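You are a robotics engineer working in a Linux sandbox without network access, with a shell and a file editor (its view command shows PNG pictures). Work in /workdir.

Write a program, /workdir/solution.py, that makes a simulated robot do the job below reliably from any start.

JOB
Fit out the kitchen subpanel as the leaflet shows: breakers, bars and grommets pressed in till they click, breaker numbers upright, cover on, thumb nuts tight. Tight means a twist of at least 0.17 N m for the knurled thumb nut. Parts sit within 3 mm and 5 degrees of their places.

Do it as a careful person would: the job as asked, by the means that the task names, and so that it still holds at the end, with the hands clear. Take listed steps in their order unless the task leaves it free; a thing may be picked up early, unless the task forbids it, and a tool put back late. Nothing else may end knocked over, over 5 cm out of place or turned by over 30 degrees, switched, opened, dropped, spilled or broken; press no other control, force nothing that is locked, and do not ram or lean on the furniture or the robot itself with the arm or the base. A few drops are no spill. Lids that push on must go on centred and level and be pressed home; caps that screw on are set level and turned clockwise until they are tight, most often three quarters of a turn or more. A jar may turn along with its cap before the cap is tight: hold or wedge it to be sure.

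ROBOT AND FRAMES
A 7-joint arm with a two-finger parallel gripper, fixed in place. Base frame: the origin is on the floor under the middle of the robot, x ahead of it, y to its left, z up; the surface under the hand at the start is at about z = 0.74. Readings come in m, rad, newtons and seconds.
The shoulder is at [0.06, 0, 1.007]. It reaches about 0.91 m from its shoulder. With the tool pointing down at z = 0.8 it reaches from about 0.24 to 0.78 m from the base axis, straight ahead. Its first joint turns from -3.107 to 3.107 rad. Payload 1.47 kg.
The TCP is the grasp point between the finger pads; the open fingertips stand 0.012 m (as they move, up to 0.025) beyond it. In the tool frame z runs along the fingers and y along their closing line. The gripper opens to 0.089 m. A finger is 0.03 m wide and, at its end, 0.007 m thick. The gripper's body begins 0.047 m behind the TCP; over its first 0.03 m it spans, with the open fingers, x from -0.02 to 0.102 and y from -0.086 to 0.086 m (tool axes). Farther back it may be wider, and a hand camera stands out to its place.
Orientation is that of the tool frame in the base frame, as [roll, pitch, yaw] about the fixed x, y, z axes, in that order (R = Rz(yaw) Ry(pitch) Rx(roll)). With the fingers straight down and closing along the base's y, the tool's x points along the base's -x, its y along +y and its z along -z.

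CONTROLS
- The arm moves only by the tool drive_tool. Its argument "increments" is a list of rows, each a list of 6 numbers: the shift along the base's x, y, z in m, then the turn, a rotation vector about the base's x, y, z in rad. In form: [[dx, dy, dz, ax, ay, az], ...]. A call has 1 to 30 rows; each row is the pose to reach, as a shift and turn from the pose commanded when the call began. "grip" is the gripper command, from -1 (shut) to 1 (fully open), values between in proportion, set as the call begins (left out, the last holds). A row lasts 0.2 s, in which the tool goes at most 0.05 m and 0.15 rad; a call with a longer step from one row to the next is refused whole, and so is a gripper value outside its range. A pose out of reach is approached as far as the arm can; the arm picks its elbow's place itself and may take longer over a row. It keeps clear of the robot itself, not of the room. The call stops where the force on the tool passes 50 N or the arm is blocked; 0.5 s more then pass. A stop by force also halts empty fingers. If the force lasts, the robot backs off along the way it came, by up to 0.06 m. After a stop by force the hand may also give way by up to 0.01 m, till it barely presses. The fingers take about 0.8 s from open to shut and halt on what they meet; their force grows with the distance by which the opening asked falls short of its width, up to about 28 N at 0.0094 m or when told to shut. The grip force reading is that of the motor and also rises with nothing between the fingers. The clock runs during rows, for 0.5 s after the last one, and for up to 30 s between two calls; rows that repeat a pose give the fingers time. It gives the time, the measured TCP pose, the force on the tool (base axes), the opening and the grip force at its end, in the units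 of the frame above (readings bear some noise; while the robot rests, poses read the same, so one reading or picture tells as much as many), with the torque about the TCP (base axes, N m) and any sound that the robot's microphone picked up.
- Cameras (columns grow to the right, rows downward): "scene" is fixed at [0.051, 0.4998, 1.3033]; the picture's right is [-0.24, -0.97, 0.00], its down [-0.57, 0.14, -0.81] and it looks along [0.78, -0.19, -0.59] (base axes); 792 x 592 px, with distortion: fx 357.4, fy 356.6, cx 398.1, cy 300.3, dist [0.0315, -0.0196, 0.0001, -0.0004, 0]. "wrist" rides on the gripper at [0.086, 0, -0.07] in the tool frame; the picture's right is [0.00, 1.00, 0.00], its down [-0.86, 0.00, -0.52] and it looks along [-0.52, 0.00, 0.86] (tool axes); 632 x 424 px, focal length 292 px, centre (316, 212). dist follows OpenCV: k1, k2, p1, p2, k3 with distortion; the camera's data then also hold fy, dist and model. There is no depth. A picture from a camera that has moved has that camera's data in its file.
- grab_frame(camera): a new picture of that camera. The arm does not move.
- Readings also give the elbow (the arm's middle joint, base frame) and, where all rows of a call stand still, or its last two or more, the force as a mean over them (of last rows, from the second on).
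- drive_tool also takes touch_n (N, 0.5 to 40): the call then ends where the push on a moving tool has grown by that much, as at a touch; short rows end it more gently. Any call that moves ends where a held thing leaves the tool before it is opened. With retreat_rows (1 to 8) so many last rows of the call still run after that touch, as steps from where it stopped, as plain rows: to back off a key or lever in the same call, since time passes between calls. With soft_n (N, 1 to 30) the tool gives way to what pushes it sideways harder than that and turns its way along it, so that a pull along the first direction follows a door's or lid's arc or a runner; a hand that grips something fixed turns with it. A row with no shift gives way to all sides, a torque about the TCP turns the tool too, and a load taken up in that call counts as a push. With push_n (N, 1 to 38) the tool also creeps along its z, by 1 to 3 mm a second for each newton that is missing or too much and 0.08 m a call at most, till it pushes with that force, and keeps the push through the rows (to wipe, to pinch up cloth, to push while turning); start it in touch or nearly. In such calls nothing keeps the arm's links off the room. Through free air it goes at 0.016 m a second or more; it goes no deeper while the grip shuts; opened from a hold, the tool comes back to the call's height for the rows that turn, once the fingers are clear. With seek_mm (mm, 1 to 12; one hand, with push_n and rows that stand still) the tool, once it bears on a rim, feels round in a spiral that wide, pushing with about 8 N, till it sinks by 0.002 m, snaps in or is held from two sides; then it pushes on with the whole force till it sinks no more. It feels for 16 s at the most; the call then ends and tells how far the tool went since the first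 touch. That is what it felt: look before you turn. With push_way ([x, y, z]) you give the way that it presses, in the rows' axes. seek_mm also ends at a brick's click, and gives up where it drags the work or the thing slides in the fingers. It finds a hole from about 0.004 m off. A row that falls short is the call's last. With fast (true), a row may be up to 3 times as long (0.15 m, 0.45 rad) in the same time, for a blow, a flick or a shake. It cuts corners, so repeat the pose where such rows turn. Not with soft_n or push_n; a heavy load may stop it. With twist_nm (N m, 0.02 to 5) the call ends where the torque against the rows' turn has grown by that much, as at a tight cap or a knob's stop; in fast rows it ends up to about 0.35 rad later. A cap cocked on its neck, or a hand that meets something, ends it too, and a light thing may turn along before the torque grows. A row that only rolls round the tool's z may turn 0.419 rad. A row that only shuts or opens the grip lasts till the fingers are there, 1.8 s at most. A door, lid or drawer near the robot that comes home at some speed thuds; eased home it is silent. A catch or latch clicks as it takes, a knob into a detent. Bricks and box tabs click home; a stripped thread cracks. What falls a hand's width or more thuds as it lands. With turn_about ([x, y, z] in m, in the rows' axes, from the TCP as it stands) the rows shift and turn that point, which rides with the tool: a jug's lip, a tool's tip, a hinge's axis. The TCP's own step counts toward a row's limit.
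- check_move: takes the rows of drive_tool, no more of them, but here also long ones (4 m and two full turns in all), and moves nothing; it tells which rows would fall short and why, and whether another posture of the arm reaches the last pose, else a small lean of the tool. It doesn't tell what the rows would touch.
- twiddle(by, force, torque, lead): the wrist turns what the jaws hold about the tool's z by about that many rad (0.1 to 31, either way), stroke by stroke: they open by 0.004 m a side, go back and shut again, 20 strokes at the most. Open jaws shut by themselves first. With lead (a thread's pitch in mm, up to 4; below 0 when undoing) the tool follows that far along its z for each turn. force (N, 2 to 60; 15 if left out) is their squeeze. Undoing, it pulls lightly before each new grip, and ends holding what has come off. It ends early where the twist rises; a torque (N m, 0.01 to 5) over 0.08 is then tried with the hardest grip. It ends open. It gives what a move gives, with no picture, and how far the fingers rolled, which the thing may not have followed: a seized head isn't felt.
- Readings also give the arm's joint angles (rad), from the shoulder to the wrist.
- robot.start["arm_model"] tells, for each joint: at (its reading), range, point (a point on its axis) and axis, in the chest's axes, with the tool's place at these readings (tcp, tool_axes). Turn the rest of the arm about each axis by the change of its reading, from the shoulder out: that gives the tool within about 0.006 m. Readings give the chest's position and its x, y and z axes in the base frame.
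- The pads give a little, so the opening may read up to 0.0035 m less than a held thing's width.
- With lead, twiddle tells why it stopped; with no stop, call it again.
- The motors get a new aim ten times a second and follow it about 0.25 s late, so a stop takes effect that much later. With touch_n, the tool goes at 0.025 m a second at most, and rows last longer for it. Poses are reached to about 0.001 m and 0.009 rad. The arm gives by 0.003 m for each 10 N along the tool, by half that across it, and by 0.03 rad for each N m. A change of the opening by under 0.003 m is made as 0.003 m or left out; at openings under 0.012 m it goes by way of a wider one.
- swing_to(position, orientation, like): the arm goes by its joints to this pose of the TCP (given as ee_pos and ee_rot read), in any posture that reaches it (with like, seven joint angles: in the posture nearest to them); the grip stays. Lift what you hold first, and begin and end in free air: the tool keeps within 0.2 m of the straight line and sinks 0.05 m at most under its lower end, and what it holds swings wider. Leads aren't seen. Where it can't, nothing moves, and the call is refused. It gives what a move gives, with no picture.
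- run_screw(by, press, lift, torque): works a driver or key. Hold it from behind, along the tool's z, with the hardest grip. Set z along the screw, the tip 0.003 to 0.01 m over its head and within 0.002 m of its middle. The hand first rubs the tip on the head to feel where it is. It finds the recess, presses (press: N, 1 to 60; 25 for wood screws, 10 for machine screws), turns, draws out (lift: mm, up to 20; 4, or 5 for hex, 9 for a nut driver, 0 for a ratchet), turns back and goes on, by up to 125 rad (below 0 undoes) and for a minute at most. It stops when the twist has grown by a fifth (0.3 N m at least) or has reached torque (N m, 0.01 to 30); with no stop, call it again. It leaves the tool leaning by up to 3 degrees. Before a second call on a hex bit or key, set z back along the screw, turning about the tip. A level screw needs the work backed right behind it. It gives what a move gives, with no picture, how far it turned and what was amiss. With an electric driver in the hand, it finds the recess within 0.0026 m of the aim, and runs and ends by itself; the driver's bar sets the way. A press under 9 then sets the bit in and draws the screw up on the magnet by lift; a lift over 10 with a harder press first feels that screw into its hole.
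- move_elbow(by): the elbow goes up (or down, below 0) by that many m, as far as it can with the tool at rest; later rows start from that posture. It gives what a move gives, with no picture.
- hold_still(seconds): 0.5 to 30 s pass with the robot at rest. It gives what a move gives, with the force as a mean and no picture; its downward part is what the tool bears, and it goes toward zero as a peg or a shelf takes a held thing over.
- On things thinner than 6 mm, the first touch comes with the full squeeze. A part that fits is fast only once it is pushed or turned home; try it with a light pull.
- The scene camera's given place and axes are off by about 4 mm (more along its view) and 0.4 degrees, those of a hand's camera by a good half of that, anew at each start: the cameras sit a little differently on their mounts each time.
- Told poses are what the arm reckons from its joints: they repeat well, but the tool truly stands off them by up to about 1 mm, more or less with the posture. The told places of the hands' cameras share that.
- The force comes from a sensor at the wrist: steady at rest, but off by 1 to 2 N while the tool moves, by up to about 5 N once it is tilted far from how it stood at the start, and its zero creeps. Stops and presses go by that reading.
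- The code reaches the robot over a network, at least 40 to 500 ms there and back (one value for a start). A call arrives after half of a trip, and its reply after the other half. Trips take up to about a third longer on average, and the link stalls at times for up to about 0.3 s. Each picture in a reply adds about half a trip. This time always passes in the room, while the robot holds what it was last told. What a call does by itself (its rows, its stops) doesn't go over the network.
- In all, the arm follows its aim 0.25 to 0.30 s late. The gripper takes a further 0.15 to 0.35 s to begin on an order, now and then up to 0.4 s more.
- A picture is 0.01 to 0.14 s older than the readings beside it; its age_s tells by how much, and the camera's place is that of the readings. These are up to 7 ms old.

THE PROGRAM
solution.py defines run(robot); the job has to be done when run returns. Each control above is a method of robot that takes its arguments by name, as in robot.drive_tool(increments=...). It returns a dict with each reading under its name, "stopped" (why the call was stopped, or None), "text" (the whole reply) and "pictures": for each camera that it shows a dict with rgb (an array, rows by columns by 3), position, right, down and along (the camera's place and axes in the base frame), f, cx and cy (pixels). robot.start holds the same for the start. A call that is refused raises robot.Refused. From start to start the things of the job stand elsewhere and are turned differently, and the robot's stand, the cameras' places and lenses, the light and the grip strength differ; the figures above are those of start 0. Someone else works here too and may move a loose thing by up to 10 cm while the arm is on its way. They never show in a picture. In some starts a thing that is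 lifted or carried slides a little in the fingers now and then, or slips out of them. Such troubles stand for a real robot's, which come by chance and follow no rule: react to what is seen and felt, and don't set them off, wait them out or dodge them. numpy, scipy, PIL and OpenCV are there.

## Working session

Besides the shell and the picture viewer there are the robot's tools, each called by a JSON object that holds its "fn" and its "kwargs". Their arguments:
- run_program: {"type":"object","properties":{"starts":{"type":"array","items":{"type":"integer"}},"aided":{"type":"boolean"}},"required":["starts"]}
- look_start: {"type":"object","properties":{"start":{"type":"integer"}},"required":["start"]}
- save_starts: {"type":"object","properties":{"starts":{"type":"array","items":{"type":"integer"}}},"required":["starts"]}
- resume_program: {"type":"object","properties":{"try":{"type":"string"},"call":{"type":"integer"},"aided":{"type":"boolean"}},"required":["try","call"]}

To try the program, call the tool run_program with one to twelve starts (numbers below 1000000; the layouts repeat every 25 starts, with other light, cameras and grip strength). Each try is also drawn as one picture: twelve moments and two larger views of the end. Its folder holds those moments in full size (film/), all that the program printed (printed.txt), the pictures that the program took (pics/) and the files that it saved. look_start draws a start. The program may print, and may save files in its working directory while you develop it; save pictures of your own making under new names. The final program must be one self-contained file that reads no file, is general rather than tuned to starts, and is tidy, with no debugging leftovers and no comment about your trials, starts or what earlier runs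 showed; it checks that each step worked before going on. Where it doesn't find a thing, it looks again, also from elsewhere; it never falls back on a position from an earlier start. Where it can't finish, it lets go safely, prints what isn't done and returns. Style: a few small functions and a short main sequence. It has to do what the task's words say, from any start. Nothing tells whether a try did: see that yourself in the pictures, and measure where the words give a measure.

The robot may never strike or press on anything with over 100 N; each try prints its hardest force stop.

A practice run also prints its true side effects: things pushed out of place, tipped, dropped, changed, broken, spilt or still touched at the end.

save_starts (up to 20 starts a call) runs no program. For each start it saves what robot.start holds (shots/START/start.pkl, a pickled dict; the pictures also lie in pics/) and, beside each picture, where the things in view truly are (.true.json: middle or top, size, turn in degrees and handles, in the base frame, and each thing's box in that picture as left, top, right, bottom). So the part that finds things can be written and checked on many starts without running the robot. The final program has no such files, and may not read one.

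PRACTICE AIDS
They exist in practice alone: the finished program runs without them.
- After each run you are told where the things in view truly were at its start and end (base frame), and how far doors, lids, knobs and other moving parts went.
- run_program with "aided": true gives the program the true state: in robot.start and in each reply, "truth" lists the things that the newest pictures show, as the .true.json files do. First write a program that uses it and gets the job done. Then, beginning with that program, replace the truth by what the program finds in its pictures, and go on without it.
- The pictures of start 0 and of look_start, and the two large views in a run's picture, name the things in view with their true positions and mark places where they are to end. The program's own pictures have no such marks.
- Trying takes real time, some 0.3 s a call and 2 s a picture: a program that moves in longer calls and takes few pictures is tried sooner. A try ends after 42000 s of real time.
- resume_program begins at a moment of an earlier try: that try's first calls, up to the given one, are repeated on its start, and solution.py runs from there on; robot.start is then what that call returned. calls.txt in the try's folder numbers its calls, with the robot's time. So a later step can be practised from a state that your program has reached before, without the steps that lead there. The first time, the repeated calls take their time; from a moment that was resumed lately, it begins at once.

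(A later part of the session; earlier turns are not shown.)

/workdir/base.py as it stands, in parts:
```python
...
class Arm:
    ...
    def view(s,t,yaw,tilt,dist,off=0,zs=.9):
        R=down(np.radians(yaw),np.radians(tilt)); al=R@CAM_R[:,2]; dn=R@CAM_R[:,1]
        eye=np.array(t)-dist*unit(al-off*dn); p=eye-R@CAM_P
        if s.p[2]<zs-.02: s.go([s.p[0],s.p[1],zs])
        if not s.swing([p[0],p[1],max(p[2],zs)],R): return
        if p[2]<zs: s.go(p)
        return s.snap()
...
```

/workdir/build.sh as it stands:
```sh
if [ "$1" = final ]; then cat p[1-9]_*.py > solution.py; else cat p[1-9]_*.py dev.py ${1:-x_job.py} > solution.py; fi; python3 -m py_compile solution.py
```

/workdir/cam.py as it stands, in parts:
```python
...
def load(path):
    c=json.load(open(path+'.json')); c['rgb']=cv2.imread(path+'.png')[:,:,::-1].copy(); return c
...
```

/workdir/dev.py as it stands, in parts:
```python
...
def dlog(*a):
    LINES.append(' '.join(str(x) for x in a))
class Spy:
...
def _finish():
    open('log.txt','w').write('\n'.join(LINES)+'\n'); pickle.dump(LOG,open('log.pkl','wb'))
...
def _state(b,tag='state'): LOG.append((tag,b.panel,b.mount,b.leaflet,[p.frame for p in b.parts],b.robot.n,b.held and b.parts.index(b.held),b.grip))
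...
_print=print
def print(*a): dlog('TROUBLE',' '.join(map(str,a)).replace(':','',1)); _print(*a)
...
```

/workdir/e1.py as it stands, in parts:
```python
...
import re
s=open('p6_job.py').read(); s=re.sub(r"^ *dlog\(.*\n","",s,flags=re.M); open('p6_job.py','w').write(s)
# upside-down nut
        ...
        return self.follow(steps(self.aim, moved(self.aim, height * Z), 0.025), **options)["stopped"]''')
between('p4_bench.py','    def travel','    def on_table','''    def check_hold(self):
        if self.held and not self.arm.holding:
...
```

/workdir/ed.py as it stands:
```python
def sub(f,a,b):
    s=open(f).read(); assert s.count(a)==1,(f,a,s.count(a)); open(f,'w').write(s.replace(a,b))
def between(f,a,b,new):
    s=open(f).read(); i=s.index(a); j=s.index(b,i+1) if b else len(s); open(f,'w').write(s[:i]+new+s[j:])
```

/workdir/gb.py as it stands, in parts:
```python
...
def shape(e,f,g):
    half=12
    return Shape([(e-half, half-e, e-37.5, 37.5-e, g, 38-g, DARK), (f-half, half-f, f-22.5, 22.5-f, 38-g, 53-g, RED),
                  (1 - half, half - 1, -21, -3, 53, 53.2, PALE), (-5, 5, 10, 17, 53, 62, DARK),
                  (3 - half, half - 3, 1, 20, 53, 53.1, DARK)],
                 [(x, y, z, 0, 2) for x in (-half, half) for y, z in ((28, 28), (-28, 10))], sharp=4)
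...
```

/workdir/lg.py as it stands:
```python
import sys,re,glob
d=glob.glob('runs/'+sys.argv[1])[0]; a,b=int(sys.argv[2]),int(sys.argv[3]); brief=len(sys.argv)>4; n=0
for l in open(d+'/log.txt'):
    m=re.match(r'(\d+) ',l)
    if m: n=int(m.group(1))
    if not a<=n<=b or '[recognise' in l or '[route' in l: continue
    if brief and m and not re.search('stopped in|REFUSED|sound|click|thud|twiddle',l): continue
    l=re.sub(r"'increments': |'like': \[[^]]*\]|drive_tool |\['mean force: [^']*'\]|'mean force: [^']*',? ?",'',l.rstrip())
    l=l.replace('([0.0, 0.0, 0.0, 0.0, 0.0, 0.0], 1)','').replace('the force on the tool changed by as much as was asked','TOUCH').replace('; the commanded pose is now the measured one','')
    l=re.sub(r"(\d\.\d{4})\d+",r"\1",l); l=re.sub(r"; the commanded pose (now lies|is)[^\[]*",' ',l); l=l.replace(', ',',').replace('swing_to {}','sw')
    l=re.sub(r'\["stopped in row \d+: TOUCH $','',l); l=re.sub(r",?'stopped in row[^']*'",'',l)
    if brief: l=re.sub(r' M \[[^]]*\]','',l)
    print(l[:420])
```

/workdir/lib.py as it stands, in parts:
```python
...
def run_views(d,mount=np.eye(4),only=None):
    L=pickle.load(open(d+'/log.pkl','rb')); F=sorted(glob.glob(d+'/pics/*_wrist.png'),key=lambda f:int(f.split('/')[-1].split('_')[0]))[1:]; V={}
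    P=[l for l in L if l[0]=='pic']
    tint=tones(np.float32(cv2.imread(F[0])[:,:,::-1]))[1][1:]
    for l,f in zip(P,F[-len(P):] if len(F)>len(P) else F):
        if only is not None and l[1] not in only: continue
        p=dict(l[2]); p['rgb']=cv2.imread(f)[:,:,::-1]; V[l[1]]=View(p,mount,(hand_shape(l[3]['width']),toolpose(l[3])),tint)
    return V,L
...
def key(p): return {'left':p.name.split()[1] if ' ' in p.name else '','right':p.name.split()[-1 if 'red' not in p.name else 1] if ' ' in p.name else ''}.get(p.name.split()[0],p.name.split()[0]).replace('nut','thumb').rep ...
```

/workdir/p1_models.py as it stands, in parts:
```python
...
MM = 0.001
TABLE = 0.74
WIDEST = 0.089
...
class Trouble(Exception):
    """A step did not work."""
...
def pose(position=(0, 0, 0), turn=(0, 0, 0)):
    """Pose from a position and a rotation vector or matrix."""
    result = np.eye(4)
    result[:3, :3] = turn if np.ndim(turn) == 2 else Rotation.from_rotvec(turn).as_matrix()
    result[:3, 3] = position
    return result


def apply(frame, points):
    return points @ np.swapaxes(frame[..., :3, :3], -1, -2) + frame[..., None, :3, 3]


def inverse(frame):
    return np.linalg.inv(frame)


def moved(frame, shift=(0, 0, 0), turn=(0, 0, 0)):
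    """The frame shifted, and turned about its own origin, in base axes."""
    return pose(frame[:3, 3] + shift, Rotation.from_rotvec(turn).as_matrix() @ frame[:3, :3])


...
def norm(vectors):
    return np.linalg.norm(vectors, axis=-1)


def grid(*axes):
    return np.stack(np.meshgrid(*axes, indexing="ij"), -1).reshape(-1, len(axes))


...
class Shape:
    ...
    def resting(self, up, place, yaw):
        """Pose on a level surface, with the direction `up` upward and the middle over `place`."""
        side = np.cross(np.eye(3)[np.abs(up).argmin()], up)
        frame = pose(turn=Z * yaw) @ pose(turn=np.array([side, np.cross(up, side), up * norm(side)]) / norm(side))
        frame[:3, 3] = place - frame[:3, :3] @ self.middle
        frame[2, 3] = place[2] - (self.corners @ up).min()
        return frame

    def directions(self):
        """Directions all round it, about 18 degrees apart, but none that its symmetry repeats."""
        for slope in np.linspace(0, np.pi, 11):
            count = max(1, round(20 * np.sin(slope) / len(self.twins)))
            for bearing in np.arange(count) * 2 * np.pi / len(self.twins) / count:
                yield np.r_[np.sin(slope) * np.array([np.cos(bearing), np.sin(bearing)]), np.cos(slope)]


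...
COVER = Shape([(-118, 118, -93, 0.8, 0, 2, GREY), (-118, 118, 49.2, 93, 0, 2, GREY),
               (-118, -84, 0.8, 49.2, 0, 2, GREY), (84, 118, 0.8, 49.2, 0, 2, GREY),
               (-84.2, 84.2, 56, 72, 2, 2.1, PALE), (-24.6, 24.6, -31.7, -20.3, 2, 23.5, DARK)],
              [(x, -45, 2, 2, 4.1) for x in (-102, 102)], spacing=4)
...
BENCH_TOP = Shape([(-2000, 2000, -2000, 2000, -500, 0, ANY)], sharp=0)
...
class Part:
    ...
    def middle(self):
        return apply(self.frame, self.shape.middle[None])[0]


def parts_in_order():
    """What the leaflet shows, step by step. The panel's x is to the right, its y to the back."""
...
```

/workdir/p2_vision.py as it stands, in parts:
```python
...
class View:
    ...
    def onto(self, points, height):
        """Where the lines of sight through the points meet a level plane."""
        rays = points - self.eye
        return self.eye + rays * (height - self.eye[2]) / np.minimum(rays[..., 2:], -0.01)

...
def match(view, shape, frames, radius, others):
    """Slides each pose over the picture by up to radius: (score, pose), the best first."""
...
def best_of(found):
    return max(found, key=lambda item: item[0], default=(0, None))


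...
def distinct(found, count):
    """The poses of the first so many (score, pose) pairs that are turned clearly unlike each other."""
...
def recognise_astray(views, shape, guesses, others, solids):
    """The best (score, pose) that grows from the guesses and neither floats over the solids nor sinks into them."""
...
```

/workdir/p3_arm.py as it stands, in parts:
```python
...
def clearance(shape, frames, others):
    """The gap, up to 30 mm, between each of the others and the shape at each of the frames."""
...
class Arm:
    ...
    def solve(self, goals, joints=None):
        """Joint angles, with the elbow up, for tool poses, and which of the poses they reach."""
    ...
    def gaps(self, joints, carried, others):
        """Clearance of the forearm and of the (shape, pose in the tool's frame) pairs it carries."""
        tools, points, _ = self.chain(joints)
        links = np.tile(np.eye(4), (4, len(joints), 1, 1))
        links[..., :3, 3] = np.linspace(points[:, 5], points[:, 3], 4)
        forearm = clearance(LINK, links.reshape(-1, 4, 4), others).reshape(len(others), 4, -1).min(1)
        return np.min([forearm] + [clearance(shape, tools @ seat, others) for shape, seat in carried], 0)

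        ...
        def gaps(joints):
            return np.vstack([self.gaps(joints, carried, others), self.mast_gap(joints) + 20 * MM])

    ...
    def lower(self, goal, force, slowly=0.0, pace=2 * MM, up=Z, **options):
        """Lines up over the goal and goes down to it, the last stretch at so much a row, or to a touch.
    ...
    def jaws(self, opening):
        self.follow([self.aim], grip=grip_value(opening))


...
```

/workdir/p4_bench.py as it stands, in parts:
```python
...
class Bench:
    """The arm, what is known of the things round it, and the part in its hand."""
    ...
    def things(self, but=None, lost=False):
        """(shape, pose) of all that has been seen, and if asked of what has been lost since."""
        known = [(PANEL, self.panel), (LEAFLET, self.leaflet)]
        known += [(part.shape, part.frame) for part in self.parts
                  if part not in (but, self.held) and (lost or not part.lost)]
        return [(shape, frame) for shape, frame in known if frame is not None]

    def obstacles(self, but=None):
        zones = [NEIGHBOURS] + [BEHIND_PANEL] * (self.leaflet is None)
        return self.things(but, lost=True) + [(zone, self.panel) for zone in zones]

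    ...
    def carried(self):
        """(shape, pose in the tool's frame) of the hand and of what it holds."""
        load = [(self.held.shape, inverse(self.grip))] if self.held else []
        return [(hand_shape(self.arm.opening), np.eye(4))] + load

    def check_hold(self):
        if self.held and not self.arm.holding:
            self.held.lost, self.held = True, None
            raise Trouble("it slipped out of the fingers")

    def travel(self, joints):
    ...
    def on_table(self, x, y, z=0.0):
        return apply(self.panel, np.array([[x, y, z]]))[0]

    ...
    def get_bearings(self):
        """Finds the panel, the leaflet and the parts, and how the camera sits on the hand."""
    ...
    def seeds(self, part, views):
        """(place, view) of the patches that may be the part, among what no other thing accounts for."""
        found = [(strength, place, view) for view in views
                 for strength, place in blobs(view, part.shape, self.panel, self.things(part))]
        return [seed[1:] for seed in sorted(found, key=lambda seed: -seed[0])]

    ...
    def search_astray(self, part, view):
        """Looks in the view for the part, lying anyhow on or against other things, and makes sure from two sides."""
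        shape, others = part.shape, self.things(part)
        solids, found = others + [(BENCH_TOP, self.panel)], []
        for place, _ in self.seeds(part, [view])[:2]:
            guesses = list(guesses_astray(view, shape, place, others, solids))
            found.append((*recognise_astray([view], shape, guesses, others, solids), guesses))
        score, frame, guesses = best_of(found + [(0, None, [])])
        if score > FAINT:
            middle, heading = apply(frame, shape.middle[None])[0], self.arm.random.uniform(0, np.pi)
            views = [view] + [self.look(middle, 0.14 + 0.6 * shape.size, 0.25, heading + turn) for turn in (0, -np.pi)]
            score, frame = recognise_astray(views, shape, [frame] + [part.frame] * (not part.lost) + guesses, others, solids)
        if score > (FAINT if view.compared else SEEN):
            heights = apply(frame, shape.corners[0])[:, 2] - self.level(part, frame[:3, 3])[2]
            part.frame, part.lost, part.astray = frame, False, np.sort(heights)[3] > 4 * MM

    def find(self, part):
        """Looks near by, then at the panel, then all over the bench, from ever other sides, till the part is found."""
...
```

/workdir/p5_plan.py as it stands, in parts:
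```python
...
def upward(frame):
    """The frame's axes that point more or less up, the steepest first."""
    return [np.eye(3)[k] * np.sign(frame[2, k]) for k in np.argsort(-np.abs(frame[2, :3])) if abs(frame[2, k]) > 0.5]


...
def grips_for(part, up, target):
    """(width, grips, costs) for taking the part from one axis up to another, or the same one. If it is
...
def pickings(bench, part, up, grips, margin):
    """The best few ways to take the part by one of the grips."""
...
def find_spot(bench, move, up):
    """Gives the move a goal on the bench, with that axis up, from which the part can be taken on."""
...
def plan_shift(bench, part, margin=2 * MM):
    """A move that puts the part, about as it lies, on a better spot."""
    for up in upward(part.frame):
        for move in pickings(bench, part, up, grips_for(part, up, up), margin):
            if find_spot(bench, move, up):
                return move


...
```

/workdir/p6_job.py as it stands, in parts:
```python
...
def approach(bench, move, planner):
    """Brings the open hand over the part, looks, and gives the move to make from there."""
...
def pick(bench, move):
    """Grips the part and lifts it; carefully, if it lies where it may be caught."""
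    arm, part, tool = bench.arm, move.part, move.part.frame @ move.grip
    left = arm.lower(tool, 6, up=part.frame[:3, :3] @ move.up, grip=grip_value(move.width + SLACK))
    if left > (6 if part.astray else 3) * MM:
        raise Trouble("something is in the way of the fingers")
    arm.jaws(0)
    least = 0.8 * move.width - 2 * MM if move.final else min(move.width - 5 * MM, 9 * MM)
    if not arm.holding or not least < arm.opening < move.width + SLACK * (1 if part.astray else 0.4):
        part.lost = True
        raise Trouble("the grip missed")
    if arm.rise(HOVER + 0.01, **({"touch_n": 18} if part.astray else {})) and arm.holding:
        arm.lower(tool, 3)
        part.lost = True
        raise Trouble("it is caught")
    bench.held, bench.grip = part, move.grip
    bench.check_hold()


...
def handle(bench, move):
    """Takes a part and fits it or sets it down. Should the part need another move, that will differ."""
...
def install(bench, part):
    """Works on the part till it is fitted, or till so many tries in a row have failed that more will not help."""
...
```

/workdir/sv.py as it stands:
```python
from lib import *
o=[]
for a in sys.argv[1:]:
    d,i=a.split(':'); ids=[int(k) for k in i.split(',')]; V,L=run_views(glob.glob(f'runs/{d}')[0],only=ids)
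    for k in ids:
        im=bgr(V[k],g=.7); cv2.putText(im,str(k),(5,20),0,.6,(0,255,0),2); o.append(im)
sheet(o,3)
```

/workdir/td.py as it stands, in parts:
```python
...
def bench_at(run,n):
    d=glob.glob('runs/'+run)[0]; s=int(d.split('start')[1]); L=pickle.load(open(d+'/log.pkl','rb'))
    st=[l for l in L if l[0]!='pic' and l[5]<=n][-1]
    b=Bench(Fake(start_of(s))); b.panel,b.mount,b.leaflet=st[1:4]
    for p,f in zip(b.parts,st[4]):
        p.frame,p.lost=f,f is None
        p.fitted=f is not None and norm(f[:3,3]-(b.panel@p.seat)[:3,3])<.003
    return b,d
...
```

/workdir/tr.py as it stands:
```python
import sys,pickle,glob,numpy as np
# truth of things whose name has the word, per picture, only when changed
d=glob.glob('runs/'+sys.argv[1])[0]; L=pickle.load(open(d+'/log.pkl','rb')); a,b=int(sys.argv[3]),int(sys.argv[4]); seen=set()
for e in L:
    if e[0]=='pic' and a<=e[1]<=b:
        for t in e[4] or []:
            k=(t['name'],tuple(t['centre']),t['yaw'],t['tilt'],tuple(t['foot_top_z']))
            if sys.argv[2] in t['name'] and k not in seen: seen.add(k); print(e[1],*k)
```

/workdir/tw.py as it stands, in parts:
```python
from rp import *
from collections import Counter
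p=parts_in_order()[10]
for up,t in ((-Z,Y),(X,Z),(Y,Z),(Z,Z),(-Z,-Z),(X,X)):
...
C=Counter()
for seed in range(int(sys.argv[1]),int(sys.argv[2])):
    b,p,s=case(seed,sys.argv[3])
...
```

```bash
cd /workdir && export OMP_NUM_THREADS=1 OPENBLAS_NUM_THREADS=1; python3 lg.py 016_start56 455 500 | grep -v " sw t\| pic$" | cut -c1-200; python3 tr.py 016_start56 "panel cover" 450 520; echo; python3 lg.py 016_start64 446 500 | grep -v " sw t\| pic$" | cut -c1-200 | tail -32; python3 tr.py 016_start64 "panel cover" 440 520
```

```text
456 {,'grip': 1.0} t 953.6 [0.3559,0.2203,0.8714] F [0.2,0.0,0.2] M [0.02,0.03,0.0] w 0.0888 0.1
DROP cover own
457 {,'grip': 1.0} t 954.5 [0.3559,0.2203,0.8714] F [0.4,-0.4,0.2] M [0.07,0.06,-0.01] w 0.0888 0.1
458 {([0.0,0.0,80.0,0.0,0.0,0.0],4)} t 956.0 [0.3561,0.2195,0.9516] F [0.2,-0.4,0.0] M [0.06,0.03,-0.01] w 0.0888 0.0
TROUBLE cover it slipped out of the fingers
459 {,'grip': -1.0} t 958.0 [0.356,0.2198,0.9516] F [0.2,-0.2,-0.1] M [0.05,0.04,-0.01] w 0.0 21.3
   [search 0.8s] ('cover',([198.9,-47.3,12.6],[-6.4,-0.1,-0.1]))
   [search_astray 58.6s] ('cover',False,False,([198.9,-47.3,12.6],[-6.4,-0.1,-0.1]))
463 {,'grip': 1.0} t 995.5 [0.3586,0.2307,0.8633] F [0.2,-0.3,-0.2] M [0.05,0.04,-0.01] w 0.0888 0.0
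   sight score 0.42
   [sight 0.4s] ('cover',([201.8,-47.9,13.3],[-10.8,1.4,0.7]))
MOVE cover 12 1.7 True tilt 1
465 {([0.2,-1.7,-79.9,28.1,-6.7,-77.8],4),'touch_n': 6,'grip': -0.44} t 998.5 [0.3592,0.2277,0.8377] F [0.6,-0.6,1.1] M [0.06,0.04,0.01] w 0.0251 0.0  stopped in row 2: TOUCH 
466 {([0.0,0.0,80.0,0.0,0.0,0.0],4)} t 1000.0 [0.3583,0.2275,0.9179] F [0.2,-0.2,0.0] M [0.04,0.03,-0.01] w 0.0251 0.0
TROUBLE cover something is in the way of the fingers
467 {,'grip': -1.0} t 1001.5 [0.3584,0.2276,0.9178] F [0.3,-0.3,-0.1] M [0.06,0.05,0.0] w 0.0 21.2
   [search 0.7s] ('cover',None)
   [search_astray 60.7s] ('cover',False,False,None)
   [search_astray 61.4s] ('cover',True,False,None)
   [search 2.2s] ('cover',None)
   [search_astray 55.6s] ('cover',False,False,None)
   [search 2.4s] ('cover',None)
   [search_astray 55.6s] ('cover',False,False,None)
   [search 1.5s] ('cover',None)
   [search_astray 57.8s] ('cover',False,False,None)
   [search 0.8s] ('cover',None)
   [search_astray 50.6s] ('cover',False,False,None)
   [search 1.7s] ('cover',None)
   [search_astray 63.6s] ('cover',False,False,None)
   [search 0.3s] ('cover',None)
   [search_astray 27.0s] ('cover',False,False,None)
TROUBLE cover it was not found
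489 {,'grip': -1.0} t 1275.2 [0.6094,0.329,0.9658] F [-0.3,-0.3,0.2] M [0.01,-0.06,-0.02] w 0.0 20.7
   [search 1.0s] ('cover',None)
   [search_astray 55.3s] ('cover',False,False,None)
   [search_astray 53.6s] ('cover',True,False,None)
   [search 1.9s] ('cover',([195.7,-53.2,12.4],[-3.7,-0.1,-0.1]))
   [search_astray 47.1s] ('cover',False,False,([195.7,-53.2,12.4],[-3.7,-0.1,-0.1]))
498 {,'grip': 1.0} t 1378.8 [0.3533,0.2282,0.8633] F [-0.2,-0.2,0.0] M [0.03,-0.04,-0.01] w 0.0884 0.1
   sight score 0.4
TROUBLE cover it is not where it was
500 {,'grip': -1.0} t 1381.2 [0.3533,0.2282,0.8633] F [-0.1,-0.1,0.1] M [0.02,-0.01,0.0] w 0.0 22.9
451 steel panel cover (0.437, 0.178, 0.764) -45.0 0 (0.752, 0.776)
461 steel panel cover (0.377, 0.233, 0.795) -46.0 19 (0.74, 0.849)

   [search 1.7s] ('cover',None)
   [search_astray 63.5s] ('cover',False,False,None)
   [search_astray 55.5s] ('cover',True,False,None)
   [search 1.6s] ('cover',([221.9,-67.1,12.1],[7.7,-0.0,0.0]))
   [search_astray 49.2s] ('cover',False,False,([221.9,-67.1,12.1],[7.7,-0.0,0.0]))
476 {,'grip': 1.0} t 1270.6 [0.3656,0.1948,0.8624] F [-0.1,-0.1,0.4] M [0.01,-0.04,0.01] w 0.0888 0.0
   sight score 0.45
   [sight 0.3s] ('cover',([226.2,-62.5,11.1],[1.9,-0.7,0.2]))
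MOVE cover 12 2.0 True tilt 0
478 {([4.7,2.2,-80.6,-7.0,10.8,-100.3],5),'touch_n': 6,'grip': -0.44} t 1274.0 [0.3716,0.1982,0.8263] F [-0.1,0.0,1.2] M [-0.07,0.0,0.01] w 0.0248 0.2  stopped in row 3: TOUCH 
479 {([0.0,0.0,80.0,0.0,0.0,0.0],4)} t 1275.5 [0.3712,0.1978,0.9062] F [0.1,0.0,0.3] M [-0.01,-0.01,0.0] w 0.0248 0.1
TROUBLE cover something is in the way of the fingers
480 {,'grip': -1.0} t 1276.8 [0.3713,0.1979,0.9061] F [0.2,0.2,0.1] M [-0.05,0.01,0.0] w 0.0 22.5
484 {,'grip': 1.0} t 1283.8 [0.3714,0.1976,0.8618] F [-0.2,0.1,0.5] M [-0.03,-0.05,0.01] w 0.0888 0.1
   sight score 0.44
   [sight 0.3s] ('cover',([227.4,-65.3,11.9],[3.7,-1.8,0.5]))
MOVE cover 12 3.2 True tilt 1
486 {([-0.9,-3.6,-78.8,-8.4,17.4,30.9],4),'touch_n': 6,'grip': -0.44} t 1287.1 [0.3719,0.1946,0.825] F [-0.3,-0.1,1.2] M [-0.07,0.0,0.02] w 0.0252 0.2  stopped in row 3: TOUCH 
487 {([0.0,0.0,80.0,0.0,0.0,0.0],4)} t 1288.6 [0.3715,0.1947,0.9046] F [-0.2,0.2,0.3] M [-0.05,-0.04,0.01] w 0.0252 0.0
TROUBLE cover something is in the way of the fingers
488 {,'grip': -1.0} t 1290.1 [0.3715,0.1947,0.9049] F [-0.3,0.2,0.4] M [-0.04,-0.06,0.01] w 0.0 20.8
492 {,'grip': 1.0} t 1300.9 [0.3731,0.1956,0.863] F [0.1,0.2,0.3] M [-0.04,-0.01,0.01] w 0.0888 0.0
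   sight score 0.4
TROUBLE cover it is not where it was
494 {,'grip': -1.0} t 1303.2 [0.3731,0.1956,0.863] F [0.1,0.3,0.1] M [-0.05,0.0,0.01] w 0.0 16.2
   [search 1.3s] ('cover',([221.0,-64.0,11.9],[6.4,-0.0,0.0]))
   [search_astray 52.6s] ('cover',False,False,([221.0,-64.0,11.9],[6.4,-0.0,0.0]))
498 {,'grip': 1.0} t 1339.2 [0.3672,0.1983,0.863] F [-0.2,0.1,0.3] M [-0.03,-0.05,0.02] w 0.0888 0.1
   sight score 0.4
   [sight 0.2s] ('cover',([227.6,-64.8,11.0],[3.4,-1.7,0.0]))
MOVE cover 12 3.5 True tilt 0
500 {([3.8,-3.7,-80.1,-20.7,20.2,-52.2],5),'touch_n': 6,'grip': -0.44} t 1342.5 [0.3717,0.1955,0.8253] F [-0.6,-0.5,1.8] M [-0.05,0.0,0.03] w 0.0252 0.6  stopped in row 3: TOUCH 
442 steel panel cover (0.408, 0.206, 0.764) -36.0 0 (0.752, 0.776)
452 steel panel cover (0.384, 0.209, 0.786) -36.0 14 (0.74, 0.833)
```

```bash
cd /workdir && export OMP_NUM_THREADS=1 OPENBLAS_NUM_THREADS=1; for s in 56:456 64:447 67:704 72:668 66:413; do awk -v a=${s#*:} '$2=="pic" && $1>a && $1<a+50 {printf "%s ",$1}' runs/016_start${s%:*}/log.txt; echo; done; python3 lg.py 016_start67 704 760 | grep -v " sw t\| pic$" | cut -c1-150 | head -24;  python3 sv.py 016_start56:461,464,469 016_start64:452,454,477 016_start67:709,711,713
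```

```text
461 464 469 471 473 475 477 479 481 483 486 488 491 494 496 499 502 504 
452 454 456 458 460 462 465 467 470 472 474 477 482 485 490 493 496 
709 711 713 715 717 719 721 723 726 728 731 733 735 737 740 743 746 749 752 
673 675 678 680 682 684 686 688 690 693 699 706 712 
418 421 427 434 438 444 458 461 
704 {,'grip': 1.0} t 1964.5 [0.256,0.3648,0.8717] F [-0.6,-0.3,0.2] M [0.03,-0.07,0.0] w 0.0888 0.0
DROP cover own
705 {,'grip': 1.0} t 1965.4 [0.256,0.3647,0.8716] F [-0.6,-0.3,0.2] M [0.03,-0.07,0.0] w 0.0888 0.0
706 {([0.0,0.0,80.0,0.0,0.0,0.0],4)} t 1966.8 [0.2562,0.3647,0.9519] F [-0.5,-0.3,0.1] M [0.03,-0.06,0.0] w 0.0888 0.1
TROUBLE cover it slipped out of the fingers
707 {,'grip': -1.0} t 1969.1 [0.2561,0.3646,0.9519] F [-0.5,-0.2,0.2] M [0.03,-0.06,-0.01] w 0.0 20.9
   [search 1.4s] ('cover',None)
   [search_astray 51.5s] ('cover',False,False,None)
   [search_astray 46.2s] ('cover',True,False,None)
   [search 1.5s] ('cover',None)
   [search_astray 54.7s] ('cover',False,False,None)
   [search 2.1s] ('cover',None)
   [search_astray 61.9s] ('cover',False,False,None)
   [search 1.4s] ('cover',None)
   [search_astray 57.9s] ('cover',False,False,None)
   [search 0.5s] ('cover',None)
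   [search_astray 51.2s] ('cover',False,False,None)
   [search 1.3s] ('cover',None)
   [search_astray 55.3s] ('cover',False,False,None)
   [search 0.3s] ('cover',None)
   [search_astray 53.8s] ('cover',False,False,None)
TROUBLE cover it was not found
729 {,'grip': -1.0} t 2246.7 [0.6114,0.3436,0.9667] F [-1.2,-0.5,0.1] M [0.06,-0.13,0.06] w 0.0 20.7
   [search 0.2s] ('cover',None)
```

View /workdir/v/a.png

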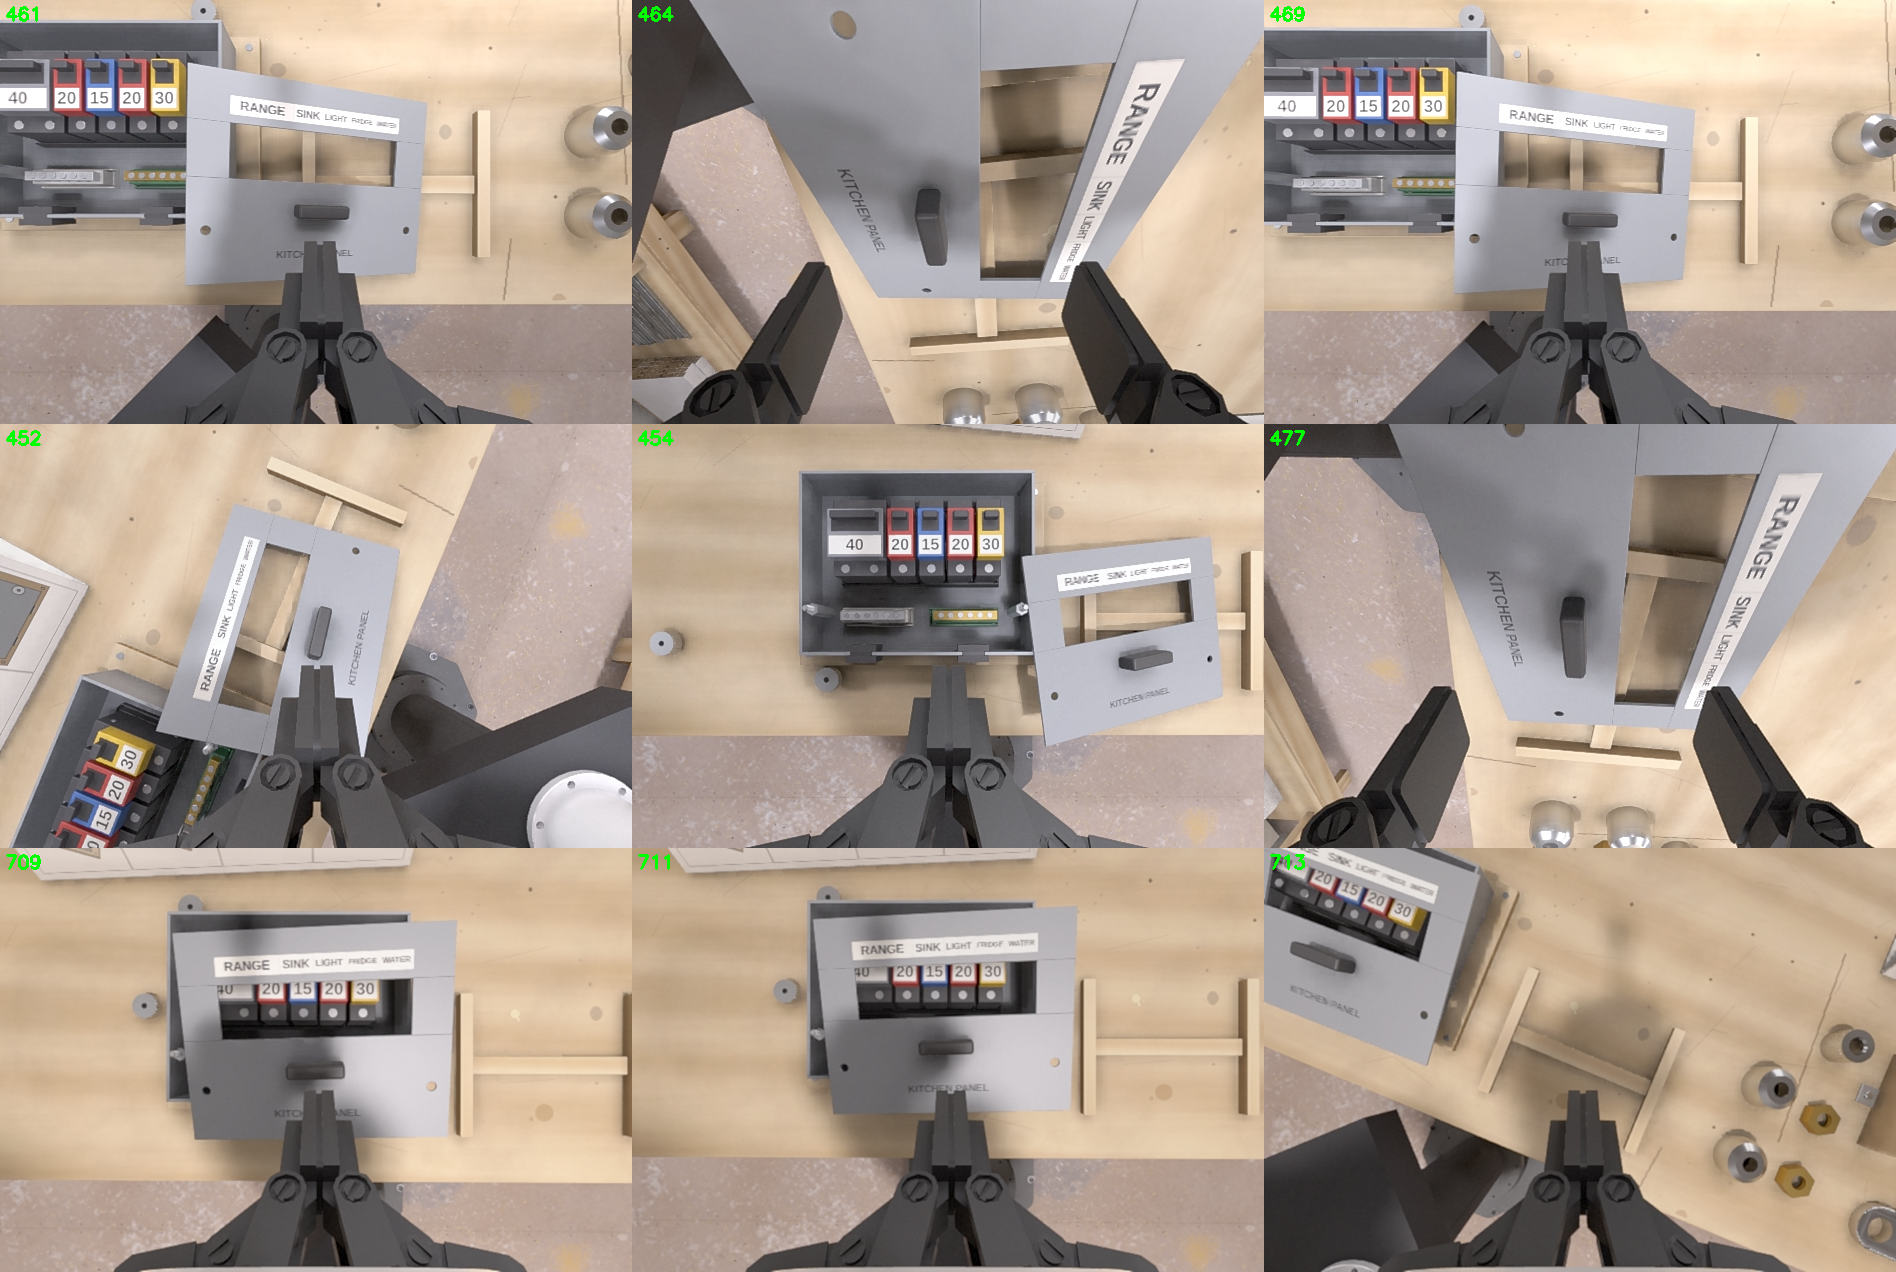

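```bash
cd /workdir && export OMP_NUM_THREADS=1 OPENBLAS_NUM_THREADS=1; cat > e2.py <<'E'
from ed import *
between('p2_vision.py','def guesses_astray','def recognise_astray','''def settled(view, shape, frame, solids):
    """The pose moved along the line of sight till the shape bears on one of the solids."""
    sight = apply(frame, shape.middle[None])[0] - view.eye
    line = np.array([moved(frame, sight / norm(sight) * depth) for depth in np.arange(-40, 40) * 2 * MM])
    sunk = np.maximum(-clearance(shape, line, solids).min(0), 0)
    return line[max(np.argmax(sunk > 3 * MM) - 2, 0)]


def guesses_astray(view, shape, place, others, solids):
    """Poses in which the shape may lie anyhow near the place."""
    frames = [shape.resting(up, place, yaw) for up in shape.directions() for yaw in np.radians(np.arange(0, 360, 15))]
    found = match(view, shape, frames, 0.35 * shape.size, others)
    return [settled(view, shape, frame, solids) for frame in distinct(found, 50)]


def guesses_aslant(view, shape, place, others, solids):
    """Poses in which a large flat shape may lie near the place, face up and a little aslant."""
    levels = view.onto(place, TABLE + np.array([[0.02], [0.05], [0.08]])[:, None])[:, 0] if 0 else [view.onto(place, TABLE + z) for z in (0.02, 0.05, 0.08)]
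    found = [item for level in levels for item in match(view, shape, [shape.resting(Z, level, yaw) for yaw in np.radians(np.arange(0, 360, 6))], 0.15, ())[:2]]
    flat = best_of(found)[1]
    frames = [moved(flat, turn=slope * pose(turn=Z * bearing)[:3, 0]) @ pose(turn=Z * yaw)
              for slope, bearing, yaw in grid([0.1, 0.2, 0.3, 0.4], np.arange(12) * np.pi / 6, [-0.1, 0, 0.1])]
    found = [match(view, shape, [settled(view, shape, frame, solids)], 0.03, ())[0] for frame in [flat] + frames]
    return [frame for _, frame in sorted(found, key=lambda item: -item[0])[:20]]


''')
E
python3 e2.py; cat > tc.py <<'E'
from td import *
import lib
o=[]
for run,ids in (('016_start56',[461,469,471,473,475,477]),('016_start64',[452,454,456,458,460]),('016_start67',[709,711,713,715,717]),('016_start72',[673,675,678]),('016_start66',[418]))[int(sys.argv[1])::2]:
    b,d=bench_at(run,ids[0]); V,L=run_views(d,b.mount,ids); PIC={l[1]:l for l in L if l[0]=='pic'}; p=b.parts[9]
    t=[t for i in ids for t in PIC[i][4] if 'panel cover' in t['name']][0]; c=np.array(t['centre'])
    others=b.things(p); solids=others+[(BENCH_TOP,b.panel)]
    for i in ids:
        v=V[i]; t0=time.time(); place=v.onto(v.eye+v.camera[:3,2],TABLE+.03); g=guesses_aslant(v,COVER,place,others,solids); t1=time.time()
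        s,f=recognise_astray([v],COVER,g,others,solids); m=apply(f,COVER.middle[None])[0]
        print(run,i,f'{t1-t0:.0f}+{time.time()-t1:.0f}s off{norm((place-c)[:2])*1e3:.0f} score {s:.2f} err',((m-c)*1e3).round(),'tilt',np.degrees(np.arccos(f[2,2])).round(),t['tilt'],flush=True)
E
python3 tc.py 0 > v/o1 & python3 tc.py 1 > v/o2; wait; cat v/o1 v/o2
```

```text
016_start56 461 3+2s off27 score 0.79 err [-1.  1.  0.] tilt 19.0 19
016_start56 469 3+2s off22 score 0.77 err [-1.  1.  0.] tilt 19.0 19
016_start56 471 3+2s off29 score 0.79 err [-0.  1.  0.] tilt 19.0 19
016_start56 473 3+2s off20 score 0.77 err [-1.  0.  1.] tilt 19.0 19
016_start56 475 3+2s off179 score 0.81 err [-1.  1.  0.] tilt 19.0 19
016_start56 477 3+2s off14 score 0.76 err [-1.  0. -1.] tilt 19.0 19
016_start67 709 5+3s off18 score 0.72 err [-0. -1.  1.] tilt 10.0 10
016_start67 711 5+2s off39 score 0.74 err [-0. -1.  1.] tilt 10.0 10
016_start67 713 4+3s off262 score 0.37 err [ 26. -23.   2.] tilt 8.0 10
016_start67 715 5+3s off40 score 0.70 err [-0. -1.  1.] tilt 10.0 10
016_start67 717 5+2s off55 score 0.35 err [-3. 44. 19.] tilt 21.0 10
016_start66 418 2+2s off23 score 0.77 err [ 0. -1. -1.] tilt 0.0 0
016_start64 452 3+2s off24 score 0.75 err [ 0. -0.  0.] tilt 14.0 14
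016_start64 454 3+2s off199 score 0.80 err [ 0. -0.  0.] tilt 14.0 14
016_start64 456 3+2s off25 score 0.70 err [-0. -0.  0.] tilt 14.0 14
016_start64 458 4+3s off241 score 0.39 err [-39. 252.  52.] tilt 8.0 14
016_start64 460 3+2s off509 score 0.15 err [-188.  318.   38.] tilt 20.0 14
016_start72 673 3+2s off21 score 0.69 err [-0.  0.  1.] tilt 20.0 21
016_start72 675 4+3s off166 score 0.74 err [0. 0. 1.] tilt 20.0 21
016_start72 678 3+2s off84 score 0.63 err [-0. -0.  1.] tilt 21.0 21
```

```bash
cd /workdir && export OMP_NUM_THREADS=1 OPENBLAS_NUM_THREADS=1; cat > e3.py <<'E'
from ed import *
between('p2_vision.py','def guesses_aslant','def recognise_astray','''def guesses_aslant(view, shape, solids):
    """Poses in which a large flat shape may lie in the middle of the view, face up and a little aslant."""
    found = []
    for height in (0.02, 0.05, 0.08):
        place = view.onto(view.eye + view.camera[:3, 2], TABLE + height)
        found += match(view, shape, [shape.resting(Z, place, yaw) for yaw in np.radians(np.arange(0, 360, 6))], 0.15, ())
    flat = best_of(found)[1]
    frames = [moved(flat, turn=slope * pose(turn=Z * bearing)[:3, 0]) @ pose(turn=Z * yaw)
              for slope, bearing, yaw in grid([0.1, 0.2, 0.3, 0.4], np.arange(12) * np.pi / 6, [-0.1, 0, 0.1])]
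    found = [match(view, shape, [settled(view, shape, frame, solids)], 0.03, ())[0] for frame in [flat] + frames]
    return [frame for _, frame in sorted(found, key=lambda item: -item[0])[:20]]


''')
sub('p4_bench.py','''        solids, found = others + [(BENCH_TOP, self.panel)], []
        for place, _ in self.seeds(part, [view])[:2]:
            guesses = list(guesses_astray(view, shape, place, others, solids))
            found.append((*recognise_astray([view], shape, guesses, others, solids), guesses))
''','''        solids = others + [(BENCH_TOP, self.panel)]
        batches = [guesses_aslant(view, shape, solids)] if shape is COVER else [
            guesses_astray(view, shape, place, others, solids) for place, _ in self.seeds(part, [view])[:2]]
        found = [(*recognise_astray([view], shape, guesses, others, solids), guesses) for guesses in batches]
''')
sub('p6_job.py','''    if left > (6 if part.astray else 3) * MM:
''','''    if left > (6 if part.astray else 3) * MM:
        part.lost = True
''')
E
python3 e3.py; cat > ns.py <<'E'
from lib import *
import re
P={p.name:p for p in parts_in_order()}
for d in sorted(glob.glob('runs/01[4-9]*')+glob.glob('runs/0[2-9]*')):
    if not os.path.exists(d+'/log.pkl') or (len(sys.argv)>1 and sys.argv[1] not in d): continue
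    L=pickle.load(open(d+'/log.pkl','rb')); st=[l for l in L if l[0]=='state']
    if not st: continue
    panel=st[0][1]; PIC=[l for l in L if l[0]=='pic']; n=0; drop=False; loc=lambda c:(apply(inverse(panel),np.array([c]))[0]*1e3).round().astype(int).tolist(); first=None
    for l in open(d+'/log.txt'):
        m=re.match(r'(\d+) (\w+).* t [\d.]+ (\[.*?\])',l)
        if m:
            n=int(m.group(1)); pos=eval(m.group(3))
            if first is None: first=pos
        if l.startswith('MOVE'): last=l; drop=False; first=None; done=False
        if l.startswith('DROP'): drop=True
        if m and 'left the tool' in l and not drop and not done and m.group(2)=='swing_to':
            done=True; name=next(k for k in P if last[5:].startswith(k)); before={tuple(t['centre']) for e in PIC if e[1]<n for t in e[4] or []}
            T=next((t for e in PIC if e[1]>n for t in e[4] or [] if key(P[name]) in t['name'] and 'leaflet' not in t['name'] and min([norm(np.array(t['centre'])-b) for b in before])>.003),None)
            print(d[5:],n,name,'True' in last,'from',loc(first)[:2],'stop',loc(pos),'lands',T and (loc(T['centre']),T['tilt']))
E
python3 ns.py
```

```text
014_start18 280 right red breaker True from [-216, -30] stop [245, -64, 225] lands ([171, -62, 24], 90)
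014_start18 515 left grommet False from [345, 118] stop [330, 134, 147] lands ([367, 117, 7], 90)
014_start22 63 left red breaker True from [-499, -89] stop [-273, 44, 175] lands ([-364, 37, 31], 0)
014_start22 417 left grommet False from [-249, 40] stop [-267, 14, 141] lands ([-355, -64, 8], 90)
015_start24 135 blue breaker False from [-283, -38] stop [-278, -34, 127] lands ([-269, -26, 12], 90)
015_start24 418 right grommet True from [422, 151] stop [202, 97, 165] lands ([299, 151, 93], 0)
015_start24 467 right grommet True from [300, 151] stop [177, 92, 154] lands ([267, 155, 14], 90)
015_start24 499 right grommet True from [297, 149] stop [142, 56, 157] lands ([228, 171, 7], 90)
016_start51 181 right red breaker True from [-221, 51] stop [-226, 92, 250] lands ([-280, 179, 11], 90)
016_start51 479 left grommet True from [-219, 52] stop [-150, 10, 151] lands None
016_start59 716 right grommet True from [-298, -10] stop [-138, -1, 151] lands ([-228, 46, 6], 90)
016_start63 773 right nut False from [-103, -131] stop [-189, -14, 124] lands ([-182, -19, 7], 0)
016_start68 1071 green bar True from [-294, -93] stop [-294, -93, 117] lands None
```

```bash
cd /workdir && cat > x_nc.py <<'E'
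def run(robot):
    b=Bench(Spy(robot)); rng=np.random.default_rng(int(abs(robot.start['pictures']['wrist']['rgb'].astype(int).sum()))%100000)
    todo={9:1,11:2}; real=carry
    def staged(bench,move):
        i=bench.parts.index(move.part); arm=bench.arm
        if todo.get(i) and move.final:
            if i==9: goal=moved(arm.tool,np.r_[(bench.on_table(0,0)-move.part.middle)[:2]*rng.uniform(.1,.7),.01])
            else: goal=moved(arm.tool,-.01*Z,arm.tool[:3,1]*rng.choice([-.5,.9,1.1]))
            j,good=arm.solve(np.array([goal]),arm.joints[None])
            if good[0] and arm.gaps(j,bench.carried(),bench.obstacles()).min()>.008: bench.travel(j[0])
            todo[i]-=1; arm.jaws(WIDEST); dlog('DROP',move.part.name,'own'); bench.check_hold()
        return real(bench,move)
    def short(bench,goal):
        arm=bench.arm; h=arm.lower(moved(goal,-2*MM*Z),6,.03,MM)-2*MM; _print('nut height',round(h*1e3,1))
        if h<4*MM: raise Trouble('it does not take the thread')
    globals().update(carry=staged,tighten=short)
    def turner(target):
        def planner(bench,part):
            up=upward(part.frame)[0]
            if not up@target:
                for m in pickings(bench,part,up,grips_for(part,up,target),4*MM):
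                    if find_spot(bench,m,target): return m
            return plan_shift(bench,part)
        return planner
    try:
        b.get_bearings(); _state(b)
        for p in b.parts[9:]:
            try:
                if p is b.parts[10]:
                    for k in range(5):
                        try:
                            if p.lost: b.find(p)
                            up=upward(p.frame)[0]
                            if up[2]<0: break
                            pl=turner(Y if up[2]>0 else -Z); m=pl(b,p)
                            if not m: break
                            handle(b,approach(b,m,pl))
                        except Trouble as t: print('staging',t)
                    dlog('DROP',p.name,'flip'); p.lost=True
                install(b,p)
            except Trouble as t: print(t)
            _finish()
            if b.held: break
        print('NOT DONE',[p.name for p in b.parts[9:] if not p.fitted])
    finally:
        _finish()
E
sh build.sh x_nc.py
```

```text
(no output)
```

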